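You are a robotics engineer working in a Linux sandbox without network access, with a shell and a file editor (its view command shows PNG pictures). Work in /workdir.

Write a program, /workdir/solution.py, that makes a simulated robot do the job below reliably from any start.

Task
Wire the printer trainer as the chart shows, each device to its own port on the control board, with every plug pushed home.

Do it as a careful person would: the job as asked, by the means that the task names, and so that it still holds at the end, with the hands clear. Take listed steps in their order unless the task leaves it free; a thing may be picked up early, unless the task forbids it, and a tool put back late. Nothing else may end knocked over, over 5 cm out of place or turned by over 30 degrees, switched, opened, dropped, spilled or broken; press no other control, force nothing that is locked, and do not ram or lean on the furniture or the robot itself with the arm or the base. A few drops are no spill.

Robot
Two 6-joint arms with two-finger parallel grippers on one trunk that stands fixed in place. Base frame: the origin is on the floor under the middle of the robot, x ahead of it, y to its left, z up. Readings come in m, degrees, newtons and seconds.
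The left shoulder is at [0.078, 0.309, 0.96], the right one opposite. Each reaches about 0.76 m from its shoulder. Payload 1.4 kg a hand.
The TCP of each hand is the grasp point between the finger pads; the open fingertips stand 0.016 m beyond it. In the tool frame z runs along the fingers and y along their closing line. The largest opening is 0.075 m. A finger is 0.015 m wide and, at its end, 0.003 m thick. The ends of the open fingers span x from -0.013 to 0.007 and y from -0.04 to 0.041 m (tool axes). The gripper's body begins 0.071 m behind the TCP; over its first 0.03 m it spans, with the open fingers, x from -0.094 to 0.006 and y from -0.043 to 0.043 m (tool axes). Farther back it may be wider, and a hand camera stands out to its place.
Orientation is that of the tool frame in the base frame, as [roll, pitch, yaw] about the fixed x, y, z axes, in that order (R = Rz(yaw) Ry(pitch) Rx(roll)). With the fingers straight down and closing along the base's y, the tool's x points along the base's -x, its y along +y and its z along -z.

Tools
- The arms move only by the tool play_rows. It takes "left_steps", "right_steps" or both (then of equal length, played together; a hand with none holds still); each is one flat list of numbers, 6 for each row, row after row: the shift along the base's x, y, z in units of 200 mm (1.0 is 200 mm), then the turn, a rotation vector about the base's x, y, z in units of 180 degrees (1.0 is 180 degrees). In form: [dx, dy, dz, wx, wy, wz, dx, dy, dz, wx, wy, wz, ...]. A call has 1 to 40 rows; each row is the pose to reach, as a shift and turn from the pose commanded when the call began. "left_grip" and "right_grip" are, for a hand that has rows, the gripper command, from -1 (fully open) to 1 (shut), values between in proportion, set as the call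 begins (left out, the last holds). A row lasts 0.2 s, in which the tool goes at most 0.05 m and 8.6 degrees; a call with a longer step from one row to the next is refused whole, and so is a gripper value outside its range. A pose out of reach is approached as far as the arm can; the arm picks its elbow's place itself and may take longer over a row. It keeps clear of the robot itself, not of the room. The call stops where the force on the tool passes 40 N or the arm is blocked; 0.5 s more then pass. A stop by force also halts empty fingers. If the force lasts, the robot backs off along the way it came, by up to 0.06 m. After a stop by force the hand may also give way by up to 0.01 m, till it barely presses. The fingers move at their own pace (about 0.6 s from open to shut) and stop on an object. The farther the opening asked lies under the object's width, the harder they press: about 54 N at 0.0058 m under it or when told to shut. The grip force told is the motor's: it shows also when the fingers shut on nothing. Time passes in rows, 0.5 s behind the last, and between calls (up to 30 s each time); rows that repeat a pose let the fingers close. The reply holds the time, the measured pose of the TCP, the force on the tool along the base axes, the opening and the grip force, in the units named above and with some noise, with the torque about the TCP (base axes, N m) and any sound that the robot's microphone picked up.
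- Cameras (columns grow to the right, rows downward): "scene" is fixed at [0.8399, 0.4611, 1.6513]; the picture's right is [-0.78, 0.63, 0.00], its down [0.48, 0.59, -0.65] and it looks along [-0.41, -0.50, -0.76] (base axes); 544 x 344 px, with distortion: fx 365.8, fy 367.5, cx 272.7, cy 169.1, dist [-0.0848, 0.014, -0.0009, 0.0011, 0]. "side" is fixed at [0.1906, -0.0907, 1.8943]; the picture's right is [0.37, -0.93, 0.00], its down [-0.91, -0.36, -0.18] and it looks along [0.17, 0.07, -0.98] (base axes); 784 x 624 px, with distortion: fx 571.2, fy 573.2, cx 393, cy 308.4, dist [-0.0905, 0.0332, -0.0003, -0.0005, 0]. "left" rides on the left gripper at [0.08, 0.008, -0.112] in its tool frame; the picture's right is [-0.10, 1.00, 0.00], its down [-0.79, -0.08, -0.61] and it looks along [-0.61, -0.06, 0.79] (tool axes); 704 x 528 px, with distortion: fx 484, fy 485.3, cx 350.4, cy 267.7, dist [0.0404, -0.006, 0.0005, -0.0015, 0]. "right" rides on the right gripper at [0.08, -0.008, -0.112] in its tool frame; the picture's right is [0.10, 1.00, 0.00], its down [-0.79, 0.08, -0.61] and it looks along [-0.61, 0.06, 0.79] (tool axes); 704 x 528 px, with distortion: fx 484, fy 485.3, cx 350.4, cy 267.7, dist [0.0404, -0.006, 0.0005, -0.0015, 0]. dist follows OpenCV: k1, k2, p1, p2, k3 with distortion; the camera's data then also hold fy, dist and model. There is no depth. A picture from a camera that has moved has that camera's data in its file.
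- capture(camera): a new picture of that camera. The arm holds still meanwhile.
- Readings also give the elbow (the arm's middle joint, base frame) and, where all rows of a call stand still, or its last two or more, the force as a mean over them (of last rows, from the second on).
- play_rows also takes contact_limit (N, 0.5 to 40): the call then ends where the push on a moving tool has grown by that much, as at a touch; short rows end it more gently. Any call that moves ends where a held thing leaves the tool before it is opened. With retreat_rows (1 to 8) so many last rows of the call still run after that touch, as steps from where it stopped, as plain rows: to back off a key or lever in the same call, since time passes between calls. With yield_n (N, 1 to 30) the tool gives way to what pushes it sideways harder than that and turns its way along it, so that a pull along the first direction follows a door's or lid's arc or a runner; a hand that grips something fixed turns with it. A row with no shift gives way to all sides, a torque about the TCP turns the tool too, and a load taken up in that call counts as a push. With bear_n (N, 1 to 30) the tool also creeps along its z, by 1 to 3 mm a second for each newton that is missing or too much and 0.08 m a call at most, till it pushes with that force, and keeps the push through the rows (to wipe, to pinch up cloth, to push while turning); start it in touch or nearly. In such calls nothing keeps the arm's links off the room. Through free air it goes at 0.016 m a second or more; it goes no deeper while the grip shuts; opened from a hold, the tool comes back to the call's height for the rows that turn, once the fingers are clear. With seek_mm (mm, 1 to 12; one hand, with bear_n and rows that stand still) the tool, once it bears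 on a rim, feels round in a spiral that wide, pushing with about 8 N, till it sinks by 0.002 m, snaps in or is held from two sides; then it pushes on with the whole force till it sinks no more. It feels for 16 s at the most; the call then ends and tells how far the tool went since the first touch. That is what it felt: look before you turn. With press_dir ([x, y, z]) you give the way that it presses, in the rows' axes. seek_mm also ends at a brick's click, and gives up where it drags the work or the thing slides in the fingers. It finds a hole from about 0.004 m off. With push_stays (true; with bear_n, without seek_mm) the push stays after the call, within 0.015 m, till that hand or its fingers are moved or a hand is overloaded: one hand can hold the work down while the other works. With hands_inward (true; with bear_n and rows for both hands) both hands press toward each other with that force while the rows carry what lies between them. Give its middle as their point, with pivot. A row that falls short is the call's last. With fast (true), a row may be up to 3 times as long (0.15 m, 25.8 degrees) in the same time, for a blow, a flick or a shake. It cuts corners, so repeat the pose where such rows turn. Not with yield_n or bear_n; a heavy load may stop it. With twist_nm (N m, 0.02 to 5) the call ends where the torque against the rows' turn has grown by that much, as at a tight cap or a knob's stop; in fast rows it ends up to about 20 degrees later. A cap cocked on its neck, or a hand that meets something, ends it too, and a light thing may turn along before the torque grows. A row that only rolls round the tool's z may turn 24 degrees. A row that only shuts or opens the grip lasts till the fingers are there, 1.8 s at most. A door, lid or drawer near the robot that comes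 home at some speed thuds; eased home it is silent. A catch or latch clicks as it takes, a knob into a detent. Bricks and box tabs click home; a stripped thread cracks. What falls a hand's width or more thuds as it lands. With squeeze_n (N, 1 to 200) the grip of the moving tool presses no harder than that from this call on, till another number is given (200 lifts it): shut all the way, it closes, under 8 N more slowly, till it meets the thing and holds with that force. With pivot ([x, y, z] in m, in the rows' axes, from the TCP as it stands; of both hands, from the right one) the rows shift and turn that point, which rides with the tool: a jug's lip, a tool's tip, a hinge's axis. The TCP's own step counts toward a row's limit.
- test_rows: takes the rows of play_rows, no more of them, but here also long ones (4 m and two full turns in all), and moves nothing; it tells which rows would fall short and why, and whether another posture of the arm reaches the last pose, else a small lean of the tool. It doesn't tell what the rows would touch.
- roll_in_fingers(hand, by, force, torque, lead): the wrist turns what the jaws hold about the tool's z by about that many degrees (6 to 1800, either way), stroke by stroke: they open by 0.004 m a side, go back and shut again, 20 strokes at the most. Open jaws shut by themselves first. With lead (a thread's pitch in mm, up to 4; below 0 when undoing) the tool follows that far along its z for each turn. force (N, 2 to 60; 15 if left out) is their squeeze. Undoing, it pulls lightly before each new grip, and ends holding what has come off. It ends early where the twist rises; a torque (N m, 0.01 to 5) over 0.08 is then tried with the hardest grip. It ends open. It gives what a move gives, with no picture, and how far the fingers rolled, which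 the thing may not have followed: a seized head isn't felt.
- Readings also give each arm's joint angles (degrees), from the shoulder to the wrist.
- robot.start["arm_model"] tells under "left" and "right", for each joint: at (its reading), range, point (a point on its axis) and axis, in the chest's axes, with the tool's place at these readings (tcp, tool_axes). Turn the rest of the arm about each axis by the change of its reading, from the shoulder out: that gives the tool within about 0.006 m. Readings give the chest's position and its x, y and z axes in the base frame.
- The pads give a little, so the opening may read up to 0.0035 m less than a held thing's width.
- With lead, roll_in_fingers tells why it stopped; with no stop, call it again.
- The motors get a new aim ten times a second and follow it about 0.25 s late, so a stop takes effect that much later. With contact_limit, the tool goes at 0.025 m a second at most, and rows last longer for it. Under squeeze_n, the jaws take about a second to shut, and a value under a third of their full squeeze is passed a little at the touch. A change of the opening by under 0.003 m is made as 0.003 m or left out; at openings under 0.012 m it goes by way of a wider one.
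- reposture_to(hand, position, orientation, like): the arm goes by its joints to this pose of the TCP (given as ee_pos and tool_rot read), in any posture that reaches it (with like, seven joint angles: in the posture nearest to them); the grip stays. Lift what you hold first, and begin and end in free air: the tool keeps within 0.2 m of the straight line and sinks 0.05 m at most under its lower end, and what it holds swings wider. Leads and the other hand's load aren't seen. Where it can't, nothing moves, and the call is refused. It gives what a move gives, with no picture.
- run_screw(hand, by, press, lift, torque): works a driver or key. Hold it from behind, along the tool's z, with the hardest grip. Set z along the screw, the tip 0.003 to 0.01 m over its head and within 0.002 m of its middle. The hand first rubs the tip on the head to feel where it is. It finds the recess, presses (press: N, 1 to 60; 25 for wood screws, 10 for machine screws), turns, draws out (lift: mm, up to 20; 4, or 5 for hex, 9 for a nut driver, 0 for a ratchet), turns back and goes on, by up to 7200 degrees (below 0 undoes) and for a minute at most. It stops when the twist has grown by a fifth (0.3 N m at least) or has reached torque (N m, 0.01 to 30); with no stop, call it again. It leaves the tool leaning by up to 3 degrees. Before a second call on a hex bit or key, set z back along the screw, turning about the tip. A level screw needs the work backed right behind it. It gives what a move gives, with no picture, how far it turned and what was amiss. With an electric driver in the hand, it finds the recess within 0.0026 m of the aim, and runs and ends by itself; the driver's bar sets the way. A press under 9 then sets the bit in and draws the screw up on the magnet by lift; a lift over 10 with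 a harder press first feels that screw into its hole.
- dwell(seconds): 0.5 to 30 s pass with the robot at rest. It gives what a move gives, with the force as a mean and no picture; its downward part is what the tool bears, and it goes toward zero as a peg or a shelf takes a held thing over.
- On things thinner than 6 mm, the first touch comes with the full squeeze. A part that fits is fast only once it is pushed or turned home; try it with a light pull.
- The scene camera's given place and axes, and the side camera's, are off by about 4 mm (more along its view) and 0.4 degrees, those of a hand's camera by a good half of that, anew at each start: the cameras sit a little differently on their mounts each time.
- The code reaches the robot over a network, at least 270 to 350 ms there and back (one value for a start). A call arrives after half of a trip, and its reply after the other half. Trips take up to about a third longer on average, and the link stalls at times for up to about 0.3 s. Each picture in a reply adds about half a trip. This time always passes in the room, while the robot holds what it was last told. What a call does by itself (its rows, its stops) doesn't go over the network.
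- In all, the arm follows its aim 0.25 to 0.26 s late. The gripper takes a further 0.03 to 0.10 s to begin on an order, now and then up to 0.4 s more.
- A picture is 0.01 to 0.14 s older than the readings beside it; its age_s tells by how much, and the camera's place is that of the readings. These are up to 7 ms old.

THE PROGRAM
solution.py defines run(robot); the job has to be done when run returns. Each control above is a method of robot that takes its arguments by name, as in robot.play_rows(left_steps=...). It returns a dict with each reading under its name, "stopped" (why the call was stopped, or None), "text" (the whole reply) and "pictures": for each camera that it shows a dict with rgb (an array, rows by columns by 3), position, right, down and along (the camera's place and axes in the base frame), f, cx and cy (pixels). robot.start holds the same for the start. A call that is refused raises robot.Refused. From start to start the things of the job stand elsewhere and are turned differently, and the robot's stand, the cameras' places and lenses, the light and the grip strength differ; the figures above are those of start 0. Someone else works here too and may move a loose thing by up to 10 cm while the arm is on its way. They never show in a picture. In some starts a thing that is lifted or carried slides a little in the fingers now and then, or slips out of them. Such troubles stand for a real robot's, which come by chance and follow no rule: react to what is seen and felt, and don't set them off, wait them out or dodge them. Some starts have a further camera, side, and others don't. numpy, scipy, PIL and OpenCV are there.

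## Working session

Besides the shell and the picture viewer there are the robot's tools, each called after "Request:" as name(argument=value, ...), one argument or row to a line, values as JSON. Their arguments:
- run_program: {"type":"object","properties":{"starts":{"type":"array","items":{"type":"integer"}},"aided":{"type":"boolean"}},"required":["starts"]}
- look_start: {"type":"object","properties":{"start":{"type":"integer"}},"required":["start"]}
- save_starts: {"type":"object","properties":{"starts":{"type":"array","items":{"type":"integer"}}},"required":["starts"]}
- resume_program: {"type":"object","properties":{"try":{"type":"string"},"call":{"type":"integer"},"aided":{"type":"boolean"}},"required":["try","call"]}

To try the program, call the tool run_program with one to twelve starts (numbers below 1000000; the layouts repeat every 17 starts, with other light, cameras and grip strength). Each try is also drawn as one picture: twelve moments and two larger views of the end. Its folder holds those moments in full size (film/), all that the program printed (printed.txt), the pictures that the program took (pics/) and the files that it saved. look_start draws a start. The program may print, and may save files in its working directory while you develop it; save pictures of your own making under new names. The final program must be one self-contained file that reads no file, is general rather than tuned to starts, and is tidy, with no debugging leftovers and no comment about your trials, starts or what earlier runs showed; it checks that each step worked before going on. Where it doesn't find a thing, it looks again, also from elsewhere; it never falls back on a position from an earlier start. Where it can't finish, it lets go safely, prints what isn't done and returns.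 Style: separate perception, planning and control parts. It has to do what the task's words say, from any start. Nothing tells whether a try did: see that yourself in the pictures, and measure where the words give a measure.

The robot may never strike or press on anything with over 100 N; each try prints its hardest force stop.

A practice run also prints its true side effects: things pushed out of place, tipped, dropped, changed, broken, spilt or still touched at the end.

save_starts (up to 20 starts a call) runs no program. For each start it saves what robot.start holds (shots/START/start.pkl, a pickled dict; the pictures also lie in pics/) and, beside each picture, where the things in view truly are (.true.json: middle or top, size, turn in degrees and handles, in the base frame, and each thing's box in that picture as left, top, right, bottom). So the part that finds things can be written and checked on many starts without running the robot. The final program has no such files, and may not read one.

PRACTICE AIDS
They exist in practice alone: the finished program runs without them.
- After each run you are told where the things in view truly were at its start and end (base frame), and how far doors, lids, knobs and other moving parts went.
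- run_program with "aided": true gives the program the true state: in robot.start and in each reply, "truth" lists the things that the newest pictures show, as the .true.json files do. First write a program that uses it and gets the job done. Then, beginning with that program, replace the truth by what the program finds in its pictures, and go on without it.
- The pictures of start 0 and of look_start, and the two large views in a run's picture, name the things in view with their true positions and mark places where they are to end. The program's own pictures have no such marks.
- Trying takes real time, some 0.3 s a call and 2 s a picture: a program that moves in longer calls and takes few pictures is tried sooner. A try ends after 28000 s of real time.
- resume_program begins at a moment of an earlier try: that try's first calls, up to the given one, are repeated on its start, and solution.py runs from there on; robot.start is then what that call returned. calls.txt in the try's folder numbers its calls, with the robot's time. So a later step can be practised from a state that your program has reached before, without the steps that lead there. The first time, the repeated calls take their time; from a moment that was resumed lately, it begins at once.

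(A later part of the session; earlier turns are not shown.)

```bash
cd /workdir; ls; wc -l src/*.py dev/hook.py dev/dbg.py; cat dev/mk3.sh; cat src/a_models.py
```

```text
data
dev
pics
runs
shots
solution.py
src
start0
   405 src/a_models.py
   246 src/b_views.py
   384 src/c_plugs.py
    75 src/d_cables.py
   391 src/e_planning.py
   208 src/f_control.py
   438 src/g_task.py
    74 dev/hook.py
    20 dev/dbg.py
  2241 total
cd /workdir; cat src/*.py dev/dbg.py dev/hook.py > solution.py; for a in "$@"; do echo "$a" >> solution.py; done; python3 -c "exec(open('solution.py').read())"
"""Wires the printer trainer: every lead joins a device to its own port, as the chart shows.

Each plug is picked up as it lies, tipped in the fingers against an edge of the trainer until it
points along them, and pushed into its socket until it snaps.

Parts: models, perception, planning, control, task.  Lengths are in m, angles in rad.  Unless said
otherwise, poses are in the trainer's frame: origin on the table under the middle of its plate, x away
from the robot, y to the left, z up.
"""
import copy
import itertools
from dataclasses import dataclass, field

import cv2
import numpy as np
from numpy.linalg import inv, norm
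from scipy.spatial.distance import cdist
from scipy.spatial.transform import Rotation

MM, DEG = 1e-3, np.pi / 180
UP = np.array([0.0, 0.0, 1.0])


class Setback(Exception):
    """A step did not come off as planned."""


# ======================================================================================== MODELS
# ---------------------------------------------------------------------------------------- geometry

def rotation(vector):
    """Rotation matrices of rotation vectors (..., 3)."""
    vector = np.asarray(vector, float)
    return Rotation.from_rotvec(vector.reshape(-1, 3)).as_matrix().reshape(vector.shape + (3,))


def about(axis, angle):
    """Rotation matrices about the axis 0, 1 or 2."""
    return rotation(np.asarray(angle, float)[..., None] * np.eye(3)[axis])


def pose(place=(0, 0, 0), turn=np.eye(3)):
    place, turn = np.asarray(place, float), np.asarray(turn, float)
    out = np.zeros(np.broadcast_shapes(place.shape[:-1], turn.shape[:-2]) + (4, 4))
    out[..., :3, :3], out[..., :3, 3], out[..., 3, 3] = turn, place, 1
    return out


def carry(frame, points):
    """Points (n, 3) of the frames (..., 4, 4) in the outer frame: (..., n, 3)."""
    return np.asarray(points) @ np.swapaxes(frame[..., :3, :3], -1, -2) + frame[..., None, :3, 3]


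def shifted(frame, by):
    return pose(frame[..., :3, 3] + by, frame[..., :3, :3])


def nudged(frame, step):
    """The frame shifted by step[:3] and turned about its own origin by step[3:]."""
    return pose(frame[..., :3, 3] + step[..., :3], rotation(step[..., 3:]) @ frame[..., :3, :3])


def offset(frame, start):
    """The step that nudges start to frame."""
    turn = frame[..., :3, :3] @ np.swapaxes(start[..., :3, :3], -1, -2)
    vector = Rotation.from_matrix(turn.reshape(-1, 3, 3)).as_rotvec().reshape(turn.shape[:-1])
    return np.concatenate([frame[..., :3, 3] - start[..., :3, 3], vector], -1)


def unit(vector):
    return vector / (norm(vector, axis=-1, keepdims=True) + 1e-12)


def squared_up(matrix):
    left, _, right = np.linalg.svd(matrix)
    return left @ right


def grid(*axes):
    """All combinations of the given values, one a row."""
    return np.stack(np.meshgrid(*axes, indexing='ij'), -1).reshape(-1, len(axes)).astype(float)


def corners(low, high):
    return grid(*zip(low, high))


def within(points, box, margin=0.0):
    """Whether points are over a box, at least the margin from its sides."""
    return ((points[..., :2] > box[0, :2] + margin) & (points[..., :2] < box[1, :2] - margin)).all(-1)


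def level(direction):
    """Level unit vectors toward these directions."""
    return np.stack([np.cos(direction), np.sin(direction), 0 * direction], -1)


def bearing(vector):
    return np.arctan2(vector[..., 1], vector[..., 0])


def ramp(value, zero, one):
    return np.clip((value - zero) / (one - zero), 0, 1)


# ---------------------------------------------------------------------------------------- trainer

TABLE_HEIGHT = 0.74
TABLE = np.array([[-220, -570, -30], [420, 570, 0]]) * MM
PLATE = np.array([[-135, -200, 0], [135, 200, 12]]) * MM
BOARD = np.array([[-125.1, -150, 12], [-35.05, 150, 22.1]]) * MM
PORTS = ['X', 'Y', 'Z', 'E', 'STOP', 'FAN', 'HEAT']
DEVICES = ['Z MOTOR', 'FAN', 'X MOTOR', 'EXTRUDER', 'HEATER', 'Y MOTOR', 'END STOP']
CHART = [('X', 'X MOTOR', 'black'), ('Y', 'Y MOTOR', 'black'), ('Z', 'Z MOTOR', 'black'),
         ('E', 'EXTRUDER', 'black'), ('STOP', 'END STOP', 'yellow'), ('FAN', 'FAN', 'blue'),
         ('HEAT', 'HEATER', 'red')]
WIDER = {'black': 4.05 * MM, 'yellow': 0, 'blue': 0, 'red': 0}  # four pins against two


@dataclass(eq=False)
class Socket:
    name: str
    colour: str
    mouth: np.ndarray
    filled: bool = False

    def hole(self):
        return np.array([4.25 * MM + WIDER[self.colour] / 2, 3.15 * MM])

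    def shell(self):
        return np.array([8.85 * MM + WIDER[self.colour] / 2, 8.1 * MM])


def make_connections():
    """The (port, device socket) pair of each line of the chart."""
    return [(Socket('port ' + port, colour, np.array([-56.1, 120 - 40 * PORTS.index(port), 34.75]) * MM),
             Socket(device, colour, np.array([22.95, 165 - 55 * DEVICES.index(device), 28.8]) * MM))
            for port, device, colour in CHART]


def fixtures(sockets):
    """The trainer's solid parts: (box, the colour of lead that it could be taken for)."""
    def part(near, far, y, half, top, colour=None):
        return np.array([[near, y - half, 12], [far, y + half, top]]) * MM, colour

    parts = [(PLATE, None), (BOARD, None)]
    for socket in sockets:
        (x, y, top), (long, short) = socket.mouth / MM, socket.shell() / MM
        parts.append(part(x - long, x + long, y, short, top))
        if socket.name.startswith('port'):
            parts.append(part(-108, -92, y, 8, 31 if socket.colour == 'black' else 25, 'black'))
        elif socket.colour == 'black':
            parts += [part(60, 102.5, y, 21, 47, 'black'), part(75, 87, y, 6, 62)]
        else:
            parts += {'blue': [part(61, 102, y, 20, 23, 'black')], 'red': [part(61, 90, y, 15, 34, 'black')],
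                      'yellow': [part(61, 86, y, 16, 14, 'red'), part(71, 83, y, 12, 26, 'black')]}[socket.colour]
    return parts


# ---------------------------------------------------------------------------------------- leads
# A plug's frame lies in the front face of its body: z along the nose, y along its width.

NOSE_LENGTH, BODY_LENGTH, BOOT_LENGTH, PLUG_THICKNESS = 8 * MM, 20 * MM, 7 * MM, 12 * MM
CABLE_LENGTH, CABLE_RADIUS = 0.33, 2 * MM
BOOT_BOX = np.array([[-3, -3, -27], [3, 3, -20]]) * MM
COLOURS = list(WIDER)


def plug_width(colour):
    return 13 * MM + WIDER[colour]


def body_box(colour):
    half = np.array([PLUG_THICKNESS, plug_width(colour)]) / 2
    return np.array([[*-half, -BODY_LENGTH], [*half, 0]])


def nose_box(colour):
    half = np.array([6 * MM, 8 * MM + WIDER[colour]]) / 2
    return np.array([[*-half, 0], [*half, NOSE_LENGTH]])


def plug_turn(direction, dip=0.0, roll=0.0):
    """Axes of a plug whose nose points toward the direction, and down by the dip."""
    return about(2, direction) @ about(1, np.pi / 2 + np.asarray(dip)) @ about(2, np.pi + np.asarray(roll))


def plug_middle(frame):
    return frame[..., :3, 3] - frame[..., :3, 2] * BODY_LENGTH / 2


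def plug_tail(frame):
    return frame[..., :3, 3] - frame[..., :3, 2] * (BODY_LENGTH + BOOT_LENGTH)


def seated(socket, heading=np.pi / 2):
    """Pose of a plug that is home; it fits at headings of plus and minus a right angle."""
    return pose(socket.mouth, hand_turn(heading, 0.0))


# ---------------------------------------------------------------------------------------- chart
# The chart is a tent card.  Its frame lies in the middle of its lower edge: y to the left, z up the face.

CHART_SIZE, CHART_SLOPE = np.array([420, 300]) * MM, 60 * DEG
CHART_BARS, CHART_BAR_ENDS = {'red': 30 * MM, 'blue': 63 * MM, 'yellow': 96 * MM}, np.array([-65, 117]) * MM
BEHIND_TRAINER = np.array([[170, -330, 0], [450, 300, 270]]) * MM  # kept out of until the chart is found


def chart_frame(place):
    """Frames for places (..., 3): x, y and yaw."""
    return pose(place * [1, 1, 0], about(2, place[..., 2]) @ about(1, np.pi / 2 - CHART_SLOPE))


def chart_slices(frame, count=20):
    """Level slices through the tent, each given by its corners."""
    half, length = CHART_SIZE[0] / 2 + 8 * MM, CHART_SIZE[1]
    back = unit(frame[:3, 2] * [1, 1, 0]) * length * np.cos(CHART_SLOPE)
    steps = np.linspace(0, length, count + 1)
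    faces = [carry(frame, grid([0], [-half, half], steps[i:i + 2])) for i in range(count)]
    return [np.r_[face, face + back] for face in faces]


# ---------------------------------------------------------------------------------------- scene

@dataclass(eq=False)
class Plug:
    """A loose plug as last seen."""
    colour: str
    frame: np.ndarray
    quality: float = 0.0

    def middle(self):
        return plug_middle(self.frame)

    def solid(self):
        return carry(self.frame, np.r_[corners(*body_box(self.colour)), corners(*nose_box(self.colour))])


@dataclass
class Hold:
    """A plug in the fingers: the middle of its body in the tool frame, and its angle from the fingers.

    The angle is positive with the nose toward the camera's side.
    """
    colour: str
    middle: np.ndarray
    angle: float
    sideways: bool = False  # held by its wide faces

    def middles(self, steps):
        return SWIVEL + about(1, steps[..., 3]) @ (self.middle - SWIVEL) + steps[..., :3]

    def frame(self, steps=np.zeros(4)):
        """The plug's pose in the tool frame, after it has slid by steps[:3] and swivelled by steps[3]."""
        turn = about(1, self.angle + steps[..., 3]) @ about(2, self.sideways * np.pi / 2)
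        return pose(self.middles(steps), turn) @ pose([0, 0, BODY_LENGTH / 2])

    def moved(self, step):
        return Hold(self.colour, self.middles(step), self.angle + step[3], self.sideways)

    def turned(self, angle):
        return self.moved(np.array([0, 0, 0, angle - self.angle]))

    def tip(self):
        return carry(self.frame(), [[0, 0, NOSE_LENGTH]])[0]

    def width(self):
        return PLUG_THICKNESS if self.sideways else plug_width(self.colour)


class Scene:
    """What is known of the table."""

    def __init__(self):
        self.connections = make_connections()
        self.sockets = [socket for pair in self.connections for socket in pair]
        self.chart = None
        self.loose = []

    def solids(self):
        """What stands on the trainer: (corners, the colour of lead that it could be taken for)."""
        solids = [(corners(*box), colour) for box, colour in fixtures(self.sockets)]
        for socket in self.sockets:
            if socket.filled:
                solids += [(carry(seated(socket), corners(*body_box(socket.colour))), socket.colour),
                           (carry(seated(socket), corners(*BOOT_BOX)), 'black')]
        return solids

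    def relief(self, plugs=()):
        chart = [corners(*BEHIND_TRAINER)] if self.chart is None else chart_slices(self.chart)
        return Relief([solid for solid, _ in self.solids()] + chart + [plug.solid() for plug in plugs])


class Relief:
    """Heights over the table, as a map."""
    STEP, LOW, SHAPE = 2 * MM, np.array([-0.5, -0.8]), (500, 800)

    def __init__(self, solids):
        self.map = np.zeros(self.SHAPE, np.float32)
        for solid in sorted(solids, key=lambda points: points[:, 2].max()):
            cells = np.round((solid[:, :2] - self.LOW) / self.STEP).astype(np.int32)
            cv2.fillConvexPoly(self.map, cv2.convexHull(np.ascontiguousarray(cells[:, ::-1])), float(solid[:, 2].max()))
        self.widened = {0: self.map}

    def clearance(self, points, margin=0):
        """How far points are above whatever lies within the margin around them."""
        cells = round(margin / self.STEP)
        if cells not in self.widened:
            self.widened[cells] = cv2.dilate(self.map, cv2.getStructuringElement(cv2.MORPH_ELLIPSE, (2 * cells + 1,) * 2))
        index = np.clip((points[..., :2] - self.LOW) / self.STEP + 0.5, 0, np.array(self.SHAPE) - 1).astype(int)
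        return points[..., 2] - self.widened[cells][index[..., 0], index[..., 1]]


# ---------------------------------------------------------------------------------------- robot

JOINTS = [0, 1, 3, 4, 5, 6]
FINGERS_DOWN = np.diag([-1.0, 1.0, -1.0])
# Sections of a finger: tool z, its thickness there, and the tool x of its sloping edge.
FINGER = np.array([[16, 3, -9], [0, 5.5, -22], [-14, 9, -35], [-48, 23, -70], [-71, 25, -94]]) * MM
FINGER_EDGE = 6 * MM
PINCH = np.array([-2, 0, 9]) * MM  # middle of the finger pads' ends
SWIVEL = np.array([-5.5, 0, 8.3]) * MM  # a lightly held plug turns about this point


def hand_turn(heading, lean, roll=0.0):
    """Tool axes with the camera looking toward the heading; a positive lean raises the camera's side."""
    return about(2, heading) @ about(0, roll) @ FINGERS_DOWN @ about(1, lean)


def finger_sections(gap, side):
    """Corners (sections, 4, 3) of one finger in the tool frame."""
    return np.array([[[x, side * (gap / 2 + y), z] for x in (FINGER_EDGE, back) for y in (0, thick)]
                     for z, thick, back in FINGER])


class Kinematics:
    """Closed-form kinematics of one arm in the base frame, for arrays of postures (..., 6)."""

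    def __init__(self, start, hand):
        model = start['arm_model'][hand]
        points, axes = np.array(model['point'])[JOINTS], np.array(model['axis'])[JOINTS]
        tool_axes = np.array(model['tool_axes'])
        across = unit(np.cross(points[3] - points[2], points[1] - points[2]))
        # The two arms count some joints the opposite way; postures here count alike for both.
        self.signs = np.sign((axes * [UP, across, across, across, np.cross(across, tool_axes[2]),
                                      tool_axes[2]]).sum(1))
        at = self.posture(model['at'])
        self.limits = np.sort([self.posture(ends) for ends in np.array(model['range']).T], 0)
        chest = pose(start['chest position'], squared_up(np.array(start['chest axes']).T))
        self.base = chest @ pose(points[0])
        wrist = points[4] + axes[4] * ((points[5] - points[4]) @ axes[4])
        flat = (np.array([*points[1:4], wrist]) - points[0]) @ about(2, at[0])
        flat = flat[:, 0] + 1j * flat[:, 2]
        self.shoulder = flat[0]
        self.links = np.diff(flat) * np.exp(1j * np.cumsum(at[1:4]))
        self.tool = tool_axes @ (model['tcp'] - wrist)

    def posture(self, readings):
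        middle = np.array([0, 0, 0, 0, np.pi / 2, 0])
        return middle + self.signs * (np.radians(readings)[JOINTS] - middle)

    def readings(self, q):
        middle = np.array([0, 0, 0, 0, np.pi / 2, 0])
        return np.insert(np.degrees(middle + self.signs * (q - middle)), 2, 0)

    def skeleton(self, q):
        """Shoulder, elbow, end of the forearm and wrist: (..., 4, 3)."""
        steps = self.links * np.exp(-1j * np.cumsum(q[..., 1:4], -1))
        flat = self.shoulder + np.concatenate([0 * steps[..., :1], np.cumsum(steps, -1)], -1)
        points = np.stack([flat.real * np.cos(q[..., :1]), flat.real * np.sin(q[..., :1]), flat.imag], -1)
        return points @ self.base[:3, :3].T + self.base[:3, 3]

    def forward(self, q):
        turn = (self.base[:3, :3] @ about(2, q[..., 0]) @ about(1, q[..., 1:4].sum(-1) - np.pi)
                @ about(0, np.pi / 2 - q[..., 4]) @ about(2, -q[..., 5]) @ FINGERS_DOWN)
        return pose(self.skeleton(q)[..., 3, :] + turn @ self.tool, turn)

    def inverse(self, tool):
        """Postures for tool poses; NaN where the arm is too short.  Joint limits are not looked at."""
        tool = inv(self.base) @ tool
        wrist = tool[..., :3, 3] - tool[..., :3, :3] @ self.tool
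        swing = np.arctan2(wrist[..., 1], wrist[..., 0])
        m = about(2, -swing) @ tool[..., :3, :3] @ FINGERS_DOWN
        pitch = np.pi + np.arctan2(m[..., 0, 2], m[..., 2, 2])
        span = (norm(wrist[..., :2], axis=-1) + 1j * wrist[..., 2] - self.shoulder
                - self.links[2] * np.exp(-1j * pitch))
        upper, fore = self.links[:2]
        cosine = (abs(span) ** 2 - abs(upper) ** 2 - abs(fore) ** 2) / (2 * abs(upper * fore))
        elbow = np.arccos(np.where(abs(cosine) < 1, cosine, np.nan)) + np.angle(fore / upper)
        shoulder = np.angle(upper + fore * np.exp(-1j * elbow)) - np.angle(span)
        return np.stack([swing, shoulder, elbow, pitch - shoulder - elbow,
                         np.pi / 2 + np.arcsin(np.clip(m[..., 1, 2], -1, 1)),
                         -np.arctan2(m[..., 1, 0], m[..., 1, 1])], -1)

    def jacobian(self, q, point=(0, 0, 0)):
        """Motion (..., 6, joints) of a point of the tool frame."""
        frames = self.forward(q[..., None, :] + np.eye(7, 6, -1) * 1e-6) @ pose(point)
        return np.swapaxes(offset(frames[..., 1:, :, :], frames[..., :1, :, :]), -1, -2) / 1e-6

    def weight_torque(self, q):
        postures = q[..., None, :] + np.eye(7, 6, -1) * 1e-6
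        heights = self.skeleton(postures)[..., 2]
        hand = (self.forward(postures) @ [-0.044, 0, -0.11, 1])[..., 2]
        energy = 9.81 * ((heights[..., 1:] + heights[..., :-1]) / 2 @ [1.47, 0.98, 0.47] + hand)
        return (energy[..., :1] - energy[..., 1:]) / 1e-6
```

```bash
cd /workdir; cat src/f_control.py; cat dev/hook.py dev/dbg.py
```

```text
# ======================================================================================= CONTROL

STIFFNESS = np.array([80, 80, 80, 10, 10, 10.0])  # N m / rad
FRICTION_LAG = np.array([0.35, 1.55, 0.9, 0.75, 0.95, 0.87]) * DEG
WRIST_LEVER = 0.22
FULL_OPENING = 75 * MM


class Arm:
    """One arm, moved along joint paths with its friction and softness allowed for."""

    def __init__(self, robot, hand):
        self.robot, self.hand = robot, hand
        self.kinematics = Kinematics(robot.start, hand)
        self.heard = ''
        self.read(robot.start)
        self.command, self.adrift = self.q.copy(), True  # adrift: the robot's own command may differ from it
        self.lag = np.array([-FRICTION_LAG, FRICTION_LAG])
        self.blank = View(robot.start['pictures'][hand])
        self.mount = inv(self.kinematics.forward(self.q)) @ self.blank.pose
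        self.blank.mask_hand(self.mount, LOOKING_GAP)
        self.calibration = None
        self.whites = []
        self.correction = np.zeros(6)

    def read(self, reply):
        turn = Rotation.from_euler('xyz', reply[self.hand + '_tool_rot'], degrees=True).as_matrix()
        joints = self.kinematics.posture(reply[self.hand + '_joint angles'])
        solved = self.kinematics.inverse(pose(reply[self.hand + '_ee_pos'], turn))
        self.q = (joints + solved) / 2 if abs(solved - joints).max() < 0.3 * DEG else joints
        self.gap = reply[self.hand + '_finger_gap']
        self.force = np.array(reply[self.hand + '_ft_force'])
        self.heard += str(reply.get('heard', ''))

    def driven(self):
        return np.clip((self.command - self.q) / (0.6 * FRICTION_LAG), -1, 1)

    def tool(self):
        return nudged(self.calibration.tool(self.q, self.driven()), self.correction)

    def posture(self, tool):
        q = self.calibration.posture(nudged(tool, -self.correction), margin=0)
        if np.isnan(q).any():
            raise Setback('a pose is out of reach')
        return q

    def capture(self):
        reply = self.robot.capture(camera=self.hand)
        self.heard += str(reply.get('heard', ''))
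        view = View(reply['pictures'][self.hand])
        self.q = self.kinematics.inverse(view.pose @ inv(self.mount))
        return view

    def look(self, scene, hold=None):
        """Takes a picture, learns from it where the hand truly is, and gives its evidence."""
        view, mount = self.capture(), self.calibration.mount()
        view.mask_hand(mount, self.gap)
        clear = view.clear
        if hold is not None:
            view.clear = clear & ~view.outline([Plug(hold.colour, hold.frame()).solid()], mount, 10)
        view.registered = self.calibration.update(view, self.q, self.driven(), TrainerEdges(scene.sockets))
        view.clear, view.tool = clear, view.pose @ inv(self.calibration.mount())
        self.correction = offset(view.tool, self.calibration.tool(self.q, self.driven()))
        white = plate_white(view) if view.registered else None
        if white is not None:
            self.whites.append(white)
        return Evidence(view, np.median(self.whites, 0) if self.whites else np.percentile(view.rgb, 95, (0, 1)), scene)

    def play(self, commands, opening=None, hold=0, **options):
        """Sends joint commands as rows."""
        low, high = self.kinematics.limits
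        rows = [self.command]
        for goal in np.clip(np.reshape(commands, (-1, 6)), low + 0.3 * DEG, high - 0.3 * DEG):
            step = offset(*self.kinematics.forward(np.array([goal, rows[-1]])))
            count = 1 + int(max(norm(step[:3]) / 0.046, norm(step[3:]) / 0.14, abs(goal - rows[-1]).max() / 0.2))
            rows += list(np.linspace(rows[-1], goal, count + 1)[1:])
        rows = np.array(rows[1:] + rows[-1:] * hold)
        if opening is not None:
            options[self.hand + '_grip'] = float(np.clip(1 - 2 * opening / FULL_OPENING, -1, 1))
        for part in np.array_split(rows, (len(rows) - 1) // 40 + 1):
            steps = offset(self.kinematics.forward(part), self.kinematics.forward(self.command))
            options[self.hand + '_steps'] = (steps / np.repeat([0.2, np.pi], 3)).ravel().tolist()
            reply = self.robot.play_rows(**options)
            self.read(reply)
            self.command = part[-1]
            if reply['stopped'] or any('out of reach' in key for key in reply):
                self.command, self.adrift = self.q.copy(), True
                raise Setback(f'the {self.hand} arm was stopped')

    def with_lag(self, path):
        """Commands that lead each joint by its friction, and the way each joint ends up moving."""
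        commands, at, way = [], self.q, np.zeros(6)
        for q in path:
            moves = abs(q - at) > 0.12 * DEG
            way, at = np.where(moves, np.sign(q - at), way), np.where(moves, q, at)
            commands.append(at + np.where(way > 0, self.lag[1], self.lag[0]) * abs(way))
        return np.array(commands), way

    def follow(self, path, hold=2, **options):
        """Moves along joint postures through free air, and notes the lag that each joint showed."""
        start = self.q
        commands, way = self.with_lag(path)
        self.play(commands, hold=hold, **options)
        if self.adrift:
            return self.restate()
        lag = self.command - self.q
        for j in np.flatnonzero((hold > 0) & (way != 0) & (abs(self.q - start) > 0.4 * DEG)):
            self.lag[int(way[j] > 0), j] = way[j] * np.clip(way[j] * lag[j], 0.4 * FRICTION_LAG[j], 1.8 * FRICTION_LAG[j])

    def restate(self):
        """Gives the robot the command as a pose, where rows only ever tell changes."""
        tool = self.kinematics.forward(self.command)
        try:
            self.read(self.robot.reposture_to(
                hand=self.hand, position=tool[:3, 3].tolist(), like=self.kinematics.readings(self.command).tolist(),
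                orientation=Rotation.from_matrix(tool[:3, :3]).as_euler('xyz', degrees=True).tolist()))
            self.adrift = False
        except self.robot.Refused:
            pass  # it is tried again after the next move

    def travel(self, relief, goal, height, **options):
        """Moves over everything to a posture or a tool pose."""
        self.correction = np.zeros(6)
        goal = goal if goal.ndim == 1 else self.posture(goal)
        self.follow(plan_path(Room(self.calibration, relief), self.q, goal, height, self.gap), **options)

    def line(self, goal, step=8 * MM, **options):
        """Moves the tool straight to a pose, by this much a row."""
        start = self.tool()
        change = offset(goal, start)
        count = 1 + int(max(norm(change[:3]) / step, norm(change[3:]) / (6 * step)))
        self.follow(self.posture(nudged(start, np.outer(np.arange(1, count + 1) / count, change))), **options)

    def rise(self, by, step=8 * MM, **options):
        """Lifts the hand straight up, however it has to tilt for that."""
        count = 1 + int(by / step)
        start = (self.kinematics.forward(self.q) @ pose(PINCH))[:3, 3]
        places = start + np.outer(np.arange(1, count + 1) / count, by * UP)
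        self.follow(bent(self.kinematics, np.tile(self.q, (count, 1)), places), **options)

    def relax(self):
        """Takes the lead out of the command, so that no joint creeps on."""
        self.play(self.q + 0.3 * np.clip(self.command - self.q, -FRICTION_LAG, FRICTION_LAG))

    def landing(self, point, place):
        """Turns of the shoulder and the two wrist joints that bring a point of the tool to a place."""
        q = self.q.copy()
        for _ in range(3):
            at = carry(nudged(self.calibration.tool(q, self.driven()), self.correction), [point])[0]
            q[[1, 3, 4]] += np.linalg.solve(self.kinematics.jacobian(q, point)[:3, [1, 3, 4]], place - at)
        return q - self.q

    def line_up(self, point, place, tolerance, tries):
        """Trims the wrist until a dip of the shoulder alone lands a point of the tool on a place.

        The big joints stick and jump by millimetres; the wrist's short levers make finer steps.
        """
        for _ in range(tries):
            change = self.landing(point, place) * [0, 0, 0, 1, 1, 0]
            change *= abs(change) * WRIST_LEVER > tolerance
            if not change.any():
                break
            way, goal = np.sign(change), self.q + change
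            lead = np.where(way > 0, self.lag[1], self.lag[0]) * abs(way)
            rest = np.where(way != 0, goal + 0.4 * lead, self.command)
            self.play([np.where(way != 0, goal + lead, rest)] * 4 + [rest])
            for j in np.flatnonzero(way):
                self.lag[int(way[j] > 0), j] += 0.6 * np.clip(goal[j] - self.q[j], -0.3 * DEG, 0.3 * DEG)

    def lower(self, point, place, tolerance, tries, beyond=0.0):
        """Brings a point of the tool exactly down on a place a few millimetres below it."""
        self.line_up(point, place, tolerance, tries)
        dip = self.landing(point, place)[1] + beyond
        if dip > 0:
            command = self.command.copy()
            command[1] = self.q[1] + dip + self.lag[1, 1]
            self.play(np.linspace(self.command, command, 4)[1:], hold=2)

    def shove(self, goal, way):
        """Moves the tool level along a way to a pose, leading it on as far as a resistance holds it back."""
        change = offset(goal, self.tool())[:3]
        length = max(change @ way, 2 * MM)
        gone = np.arange(2.5 * MM, length + 0.026, 2.5 * MM)
        tools = shifted(goal, np.outer(gone - length, way) + np.outer(np.minimum(gone / length - 1, 0), change * UP))
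        postures = self.calibration.posture(nudged(tools, -self.correction), margin=0)
        commands = self.with_lag(postures[np.cumsum(np.isnan(postures[:, 0])) == 0])[0]
        done, lead = 0, 4 * MM
        while done < len(commands):
            upto = max(np.searchsorted(gone, length + lead), done + 1)
            self.play(commands[done:upto], hold=2)
            done, short = upto, offset(goal, self.tool())[:3] @ way
            if short < 1.5 * MM:
                break
            lead += short

    def jaws(self, opening, squeeze=200, hold=3):
        self.play([], opening=opening, hold=hold, squeeze_n=squeeze)

    def press(self, q, point, forces):
        """Makes a point of the tool bear down with one force after the other, from where it was at posture q."""
        self.play(q - np.outer(forces, self.kinematics.jacobian(q, point)[2] / STIFFNESS), hold=1)

    def hears(self, sound):
        """Whether the sound has been heard since it was last asked for."""
        heard, self.heard = sound in self.heard, self.heard.replace(sound, '')
        return heard


import traceback
LOG=[]; ROBOT=[None]; STACK=[]
def P(*a): print('%4d %6.1f'%(ROBOT[0].n,ROBOT[0].t),'  '*len(STACK),*a)
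def mm(x): return np.round(np.asarray(x)*1e3,1)
def ang(F):
    z=F[:3,2]; d=np.arctan2(z[1],z[0]); dip=np.arcsin(np.clip(-z[2],-1,1)); M=plug_turn(d,dip).T@F[:3,:3]; return np.round(np.r_[d,dip,(np.arctan2(M[1,0],M[0,0])+np.pi/4)%np.pi-np.pi/4]/DEG)
def hl(T): return np.round([bearing(np.cross(T[:3,1],UP))/DEG,np.arcsin(np.clip(T[2,0]/np.hypot(T[2,0],T[2,2]),-1,1))/DEG,np.arcsin(T[2,1])/DEG])
def truth_near(job,p):
    T=ROBOT[0].truth
    if not T: return ''
    if CENTRE[0] is None:
        B=job.arms[0].calibration.place(); CENTRE[0]=np.array([round((B[0,3]-.01)/.05)*.05+.01,round((B[1,3]-.01)/.05)*.05+.01,.74])
    c=[(np.array(t['centre'])-CENTRE[0],t) for t in T if 'plug' in t['name']]
    if not c: return ''
    c,t=min(c,key=lambda c:norm(c[0]-p)); return '[err %s yaw %s tilt %s]'%(mm(p-c),t['yaw'],t['tilt']) if norm(p-c)<.025 else '[no truth]'
CENTRE=[None]
def sp(job,p): return '%s %s %s q%.2f/%s %s %s'%(p.colour,mm(p.middle()).round(),ang(p.frame),p.quality,getattr(p,'views',''),truth_near(job,p.middle()),np.round(getattr(p,'why',[]),3) if hasattr(p,'why') else '')
def sh(h): return 'hold %s %.1f%s'%(mm(h.middle),h.angle/DEG,' side'*bool(h.sideways)) if h else 'none'
def wrap(cls,name,before=None,after=None):
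    f=getattr(cls,name)
    def g(self,*a,**k):
        if before: P(name,before(self,*a,**k))
        STACK.append(name); t=time.process_time()
        try: r=f(self,*a,**k)
        except Setback as e: STACK.pop(); P('!!',name,e) if not hasattr(e,'told') else None; e.told=1; raise
        STACK.pop()
        if after:
            o=after(self,r,*a,**k)
            if o is not None: P(name,'->',o)
        return r
    setattr(cls,name,g)
def logged(job,s):
    v=s.view; a=job.arm
    LOG.append(dict(n=ROBOT[0].n,hand=a.hand,pose=v.pose,tool=v.tool,registered=v.registered,gap=a.gap,white=s.white,mount=a.calibration.mount(),filled=[k.filled for k in job.scene.sockets],chart=job.scene.chart,stack=list(STACK),truth=ROBOT[0].truth,
        hold=job.hold and (job.hold.colour,job.hold.middle,job.hold.angle,job.hold.sideways),state=a.calibration.state,trainer=a.calibration.trainer,q=a.q,loose=[(p.colour,p.frame) for p in job.scene.loose],before=[(p.colour,p.frame) for p in job.before]))
    return '%s %s %s %s share %.2f step %s'%(a.hand,mm(v.tool[:3,3]).round(),hl(v.tool),'' if v.registered else 'UNREG',getattr(v,'share',0),mm(norm(v.step[:3])))
wrap(Job,'look',None,logged)
wrap(Job,'round',lambda j,s,a:'======== %s anchor %s'%([k.name for k in s],a and a.name))
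wrap(Job,'locate_chart',None,lambda j,r:None if j.scene.chart is None else (mm(j.scene.chart[:3,3]),round(bearing(j.scene.chart[:3,2])/DEG)))
wrap(Job,'check_sockets',lambda j,s:'',lambda j,r,s:' '.join('%s:%s%s'%(k.name,k.quality and round(k.quality,2),'*'*int(k.filled)) for k in j.scene.sockets))
wrap(Job,'note_plugs',None,lambda j,r,c,*a:''.join('\n'+' '*22+sp(j,p) for p in r) if r else None)
wrap(Job,'mates',None,lambda j,r,a,ps,*x:([np.round(p.why,3).tolist() for p in ps if hasattr(p,'why')],[ps.index(p) for p in r]))
wrap(Job,'choose_grasp',None,lambda j,r,*a:'%s %s cost %.1f %s %s open %.0f %s'%(r[0].hand,mm(r[1].middle()).round(),r[2].cost,hl(r[2].tool),sh(r[2].hold),r[2].opening*1e3,'CABLE'*r[2].by_cable))
wrap(Job,'take',lambda j,*a:'',lambda j,r,*a:'gap %.1f'%(j.arm.gap*1e3))
wrap(Job,'inspect',None,lambda j,r,s,*a:'%s q%.2f tip %s gap %.1f %s'%(sh(j.hold),j.quality,mm(carry(s.view.tool,[j.hold.tip()])[0]),j.arm.gap*1e3,truth_near(j,carry(s.view.tool,[j.hold.middle])[0])))
wrap(Job,'refind',None,lambda j,r,*a:sp(j,r))
wrap(Job,'approach',None,lambda j,r,*a:'%s %s'%(hl(r[1].tool),sh(r[1].hold)))
wrap(Arm,'restate',lambda a:(a.command-a.q)/DEG,lambda a,r:((a.command-a.q)/DEG,a.adrift))
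wrap(Job,'pivot',lambda j,*a:'')
wrap(Job,'push_home',lambda j,s:s.name,lambda j,r,s:'SNAP' if r else 'MISS')
wrap(Job,'lay_down',lambda j,*a:'',lambda j,r,*a:sp(j,j.scene.loose[-1]))
wrap(Job,'park',None,None)
wrap(Arm,'lower',None,lambda a,r,pt,pl,*x:'off %s F %s'%(mm(carry(a.tool(),[pt])[0]-pl),a.force))
wrap(Arm,'press',None,lambda a,r,q,pt,F:'%d tip %s F %s'%(F[-1],mm(carry(a.tool(),[pt])[0]),a.force))
wrap(Arm,'shove',None,lambda a,r,g,w:'off %s F %s'%(mm(offset(a.tool(),g)[:3]),a.force))
wrap(Arm,'jaws',None,lambda a,r,*x:'gap %.1f'%(a.gap*1e3) if x[1:2]==(20,) else None)
wrap(Arm,'travel',None,lambda a,r,*x,**k:'lag %s F %s'%((a.command-a.q)/DEG,a.force) if abs((a.command-a.q)/FRICTION_LAG).max()>2.5 and k.get('hold',2) or norm(a.force)>12 else None)
_read=Arm.read
def read(self,reply):
    if reply.get('heard') and ROBOT[0]: P('HEARD',reply['heard'])
    _read(self,reply)
Arm.read=read
_realign=realign_plug
def realign_plug(p,s):
    r=_realign(p,s); P('realign',mm(r.middle()-p.middle()),'q%.2f'%r.quality) if r.quality<.5 or norm(r.middle()-p.middle())>.002 else None; return r
_run=run
def run(robot):
    sys.stdout=open('out.txt','w',buffering=1); ROBOT[0]=Count(robot); t=time.process_time()
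    try: _run(ROBOT[0])
    except Exception: print(traceback.format_exc())
    finally:
        pickle.dump(LOG,open('log.pkl','wb')); P('end, cpu %.0f'%(time.process_time()-t))
import sys,pickle,time
np.set_printoptions(precision=2,suppress=True,linewidth=200)
class Count:
    def __init__(s,robot,n=0): s._r=robot; s.n=n; s.start=robot.start; s.Refused=robot.Refused; s.t=0; s.truth=None
    def __getattr__(s,k):
        if k.startswith('__'): raise AttributeError(k)
        f=getattr(s._r,k)
        def g(**kw):
            r=f(**kw); s.n+=1; s.t=r.get('time_s',s.t); s.truth=r.get('truth',s.truth); s.last=r
            if r.get('stopped') or any('out of reach' in x for x in r): print('   >>',r.get('stopped'),[v for x,v in r.items() if 'out of reach' in x])
            return r
        return g
def slim(v):
    d={k:x for k,x in v.__dict__.items() if k!='maps'}; d['rgb']=cv2.imencode('.png',v.rgb)[1]; d['clear']=cv2.imencode('.png',v.clear.astype(np.uint8))[1]; return d
def fat(d):
    v=View.__new__(View); v.__dict__.update(d); v.rgb=cv2.imdecode(d['rgb'],1); v.clear=cv2.imdecode(d['clear'],0)>0
    if 'distortion' in d:
        src=cv2.initUndistortRectifyMap(v.lens,v.distortion,None,v.lens,v.rgb.shape[1::-1],cv2.CV_32FC1)
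        v.rgb=cv2.remap(v.rgb,*src,cv2.INTER_CUBIC,borderMode=cv2.BORDER_REPLICATE); v.clear=cv2.remap(v.clear.astype(np.uint8),*src,cv2.INTER_NEAREST,borderMode=cv2.BORDER_REPLICATE)>0; del v.distortion
    return v
```

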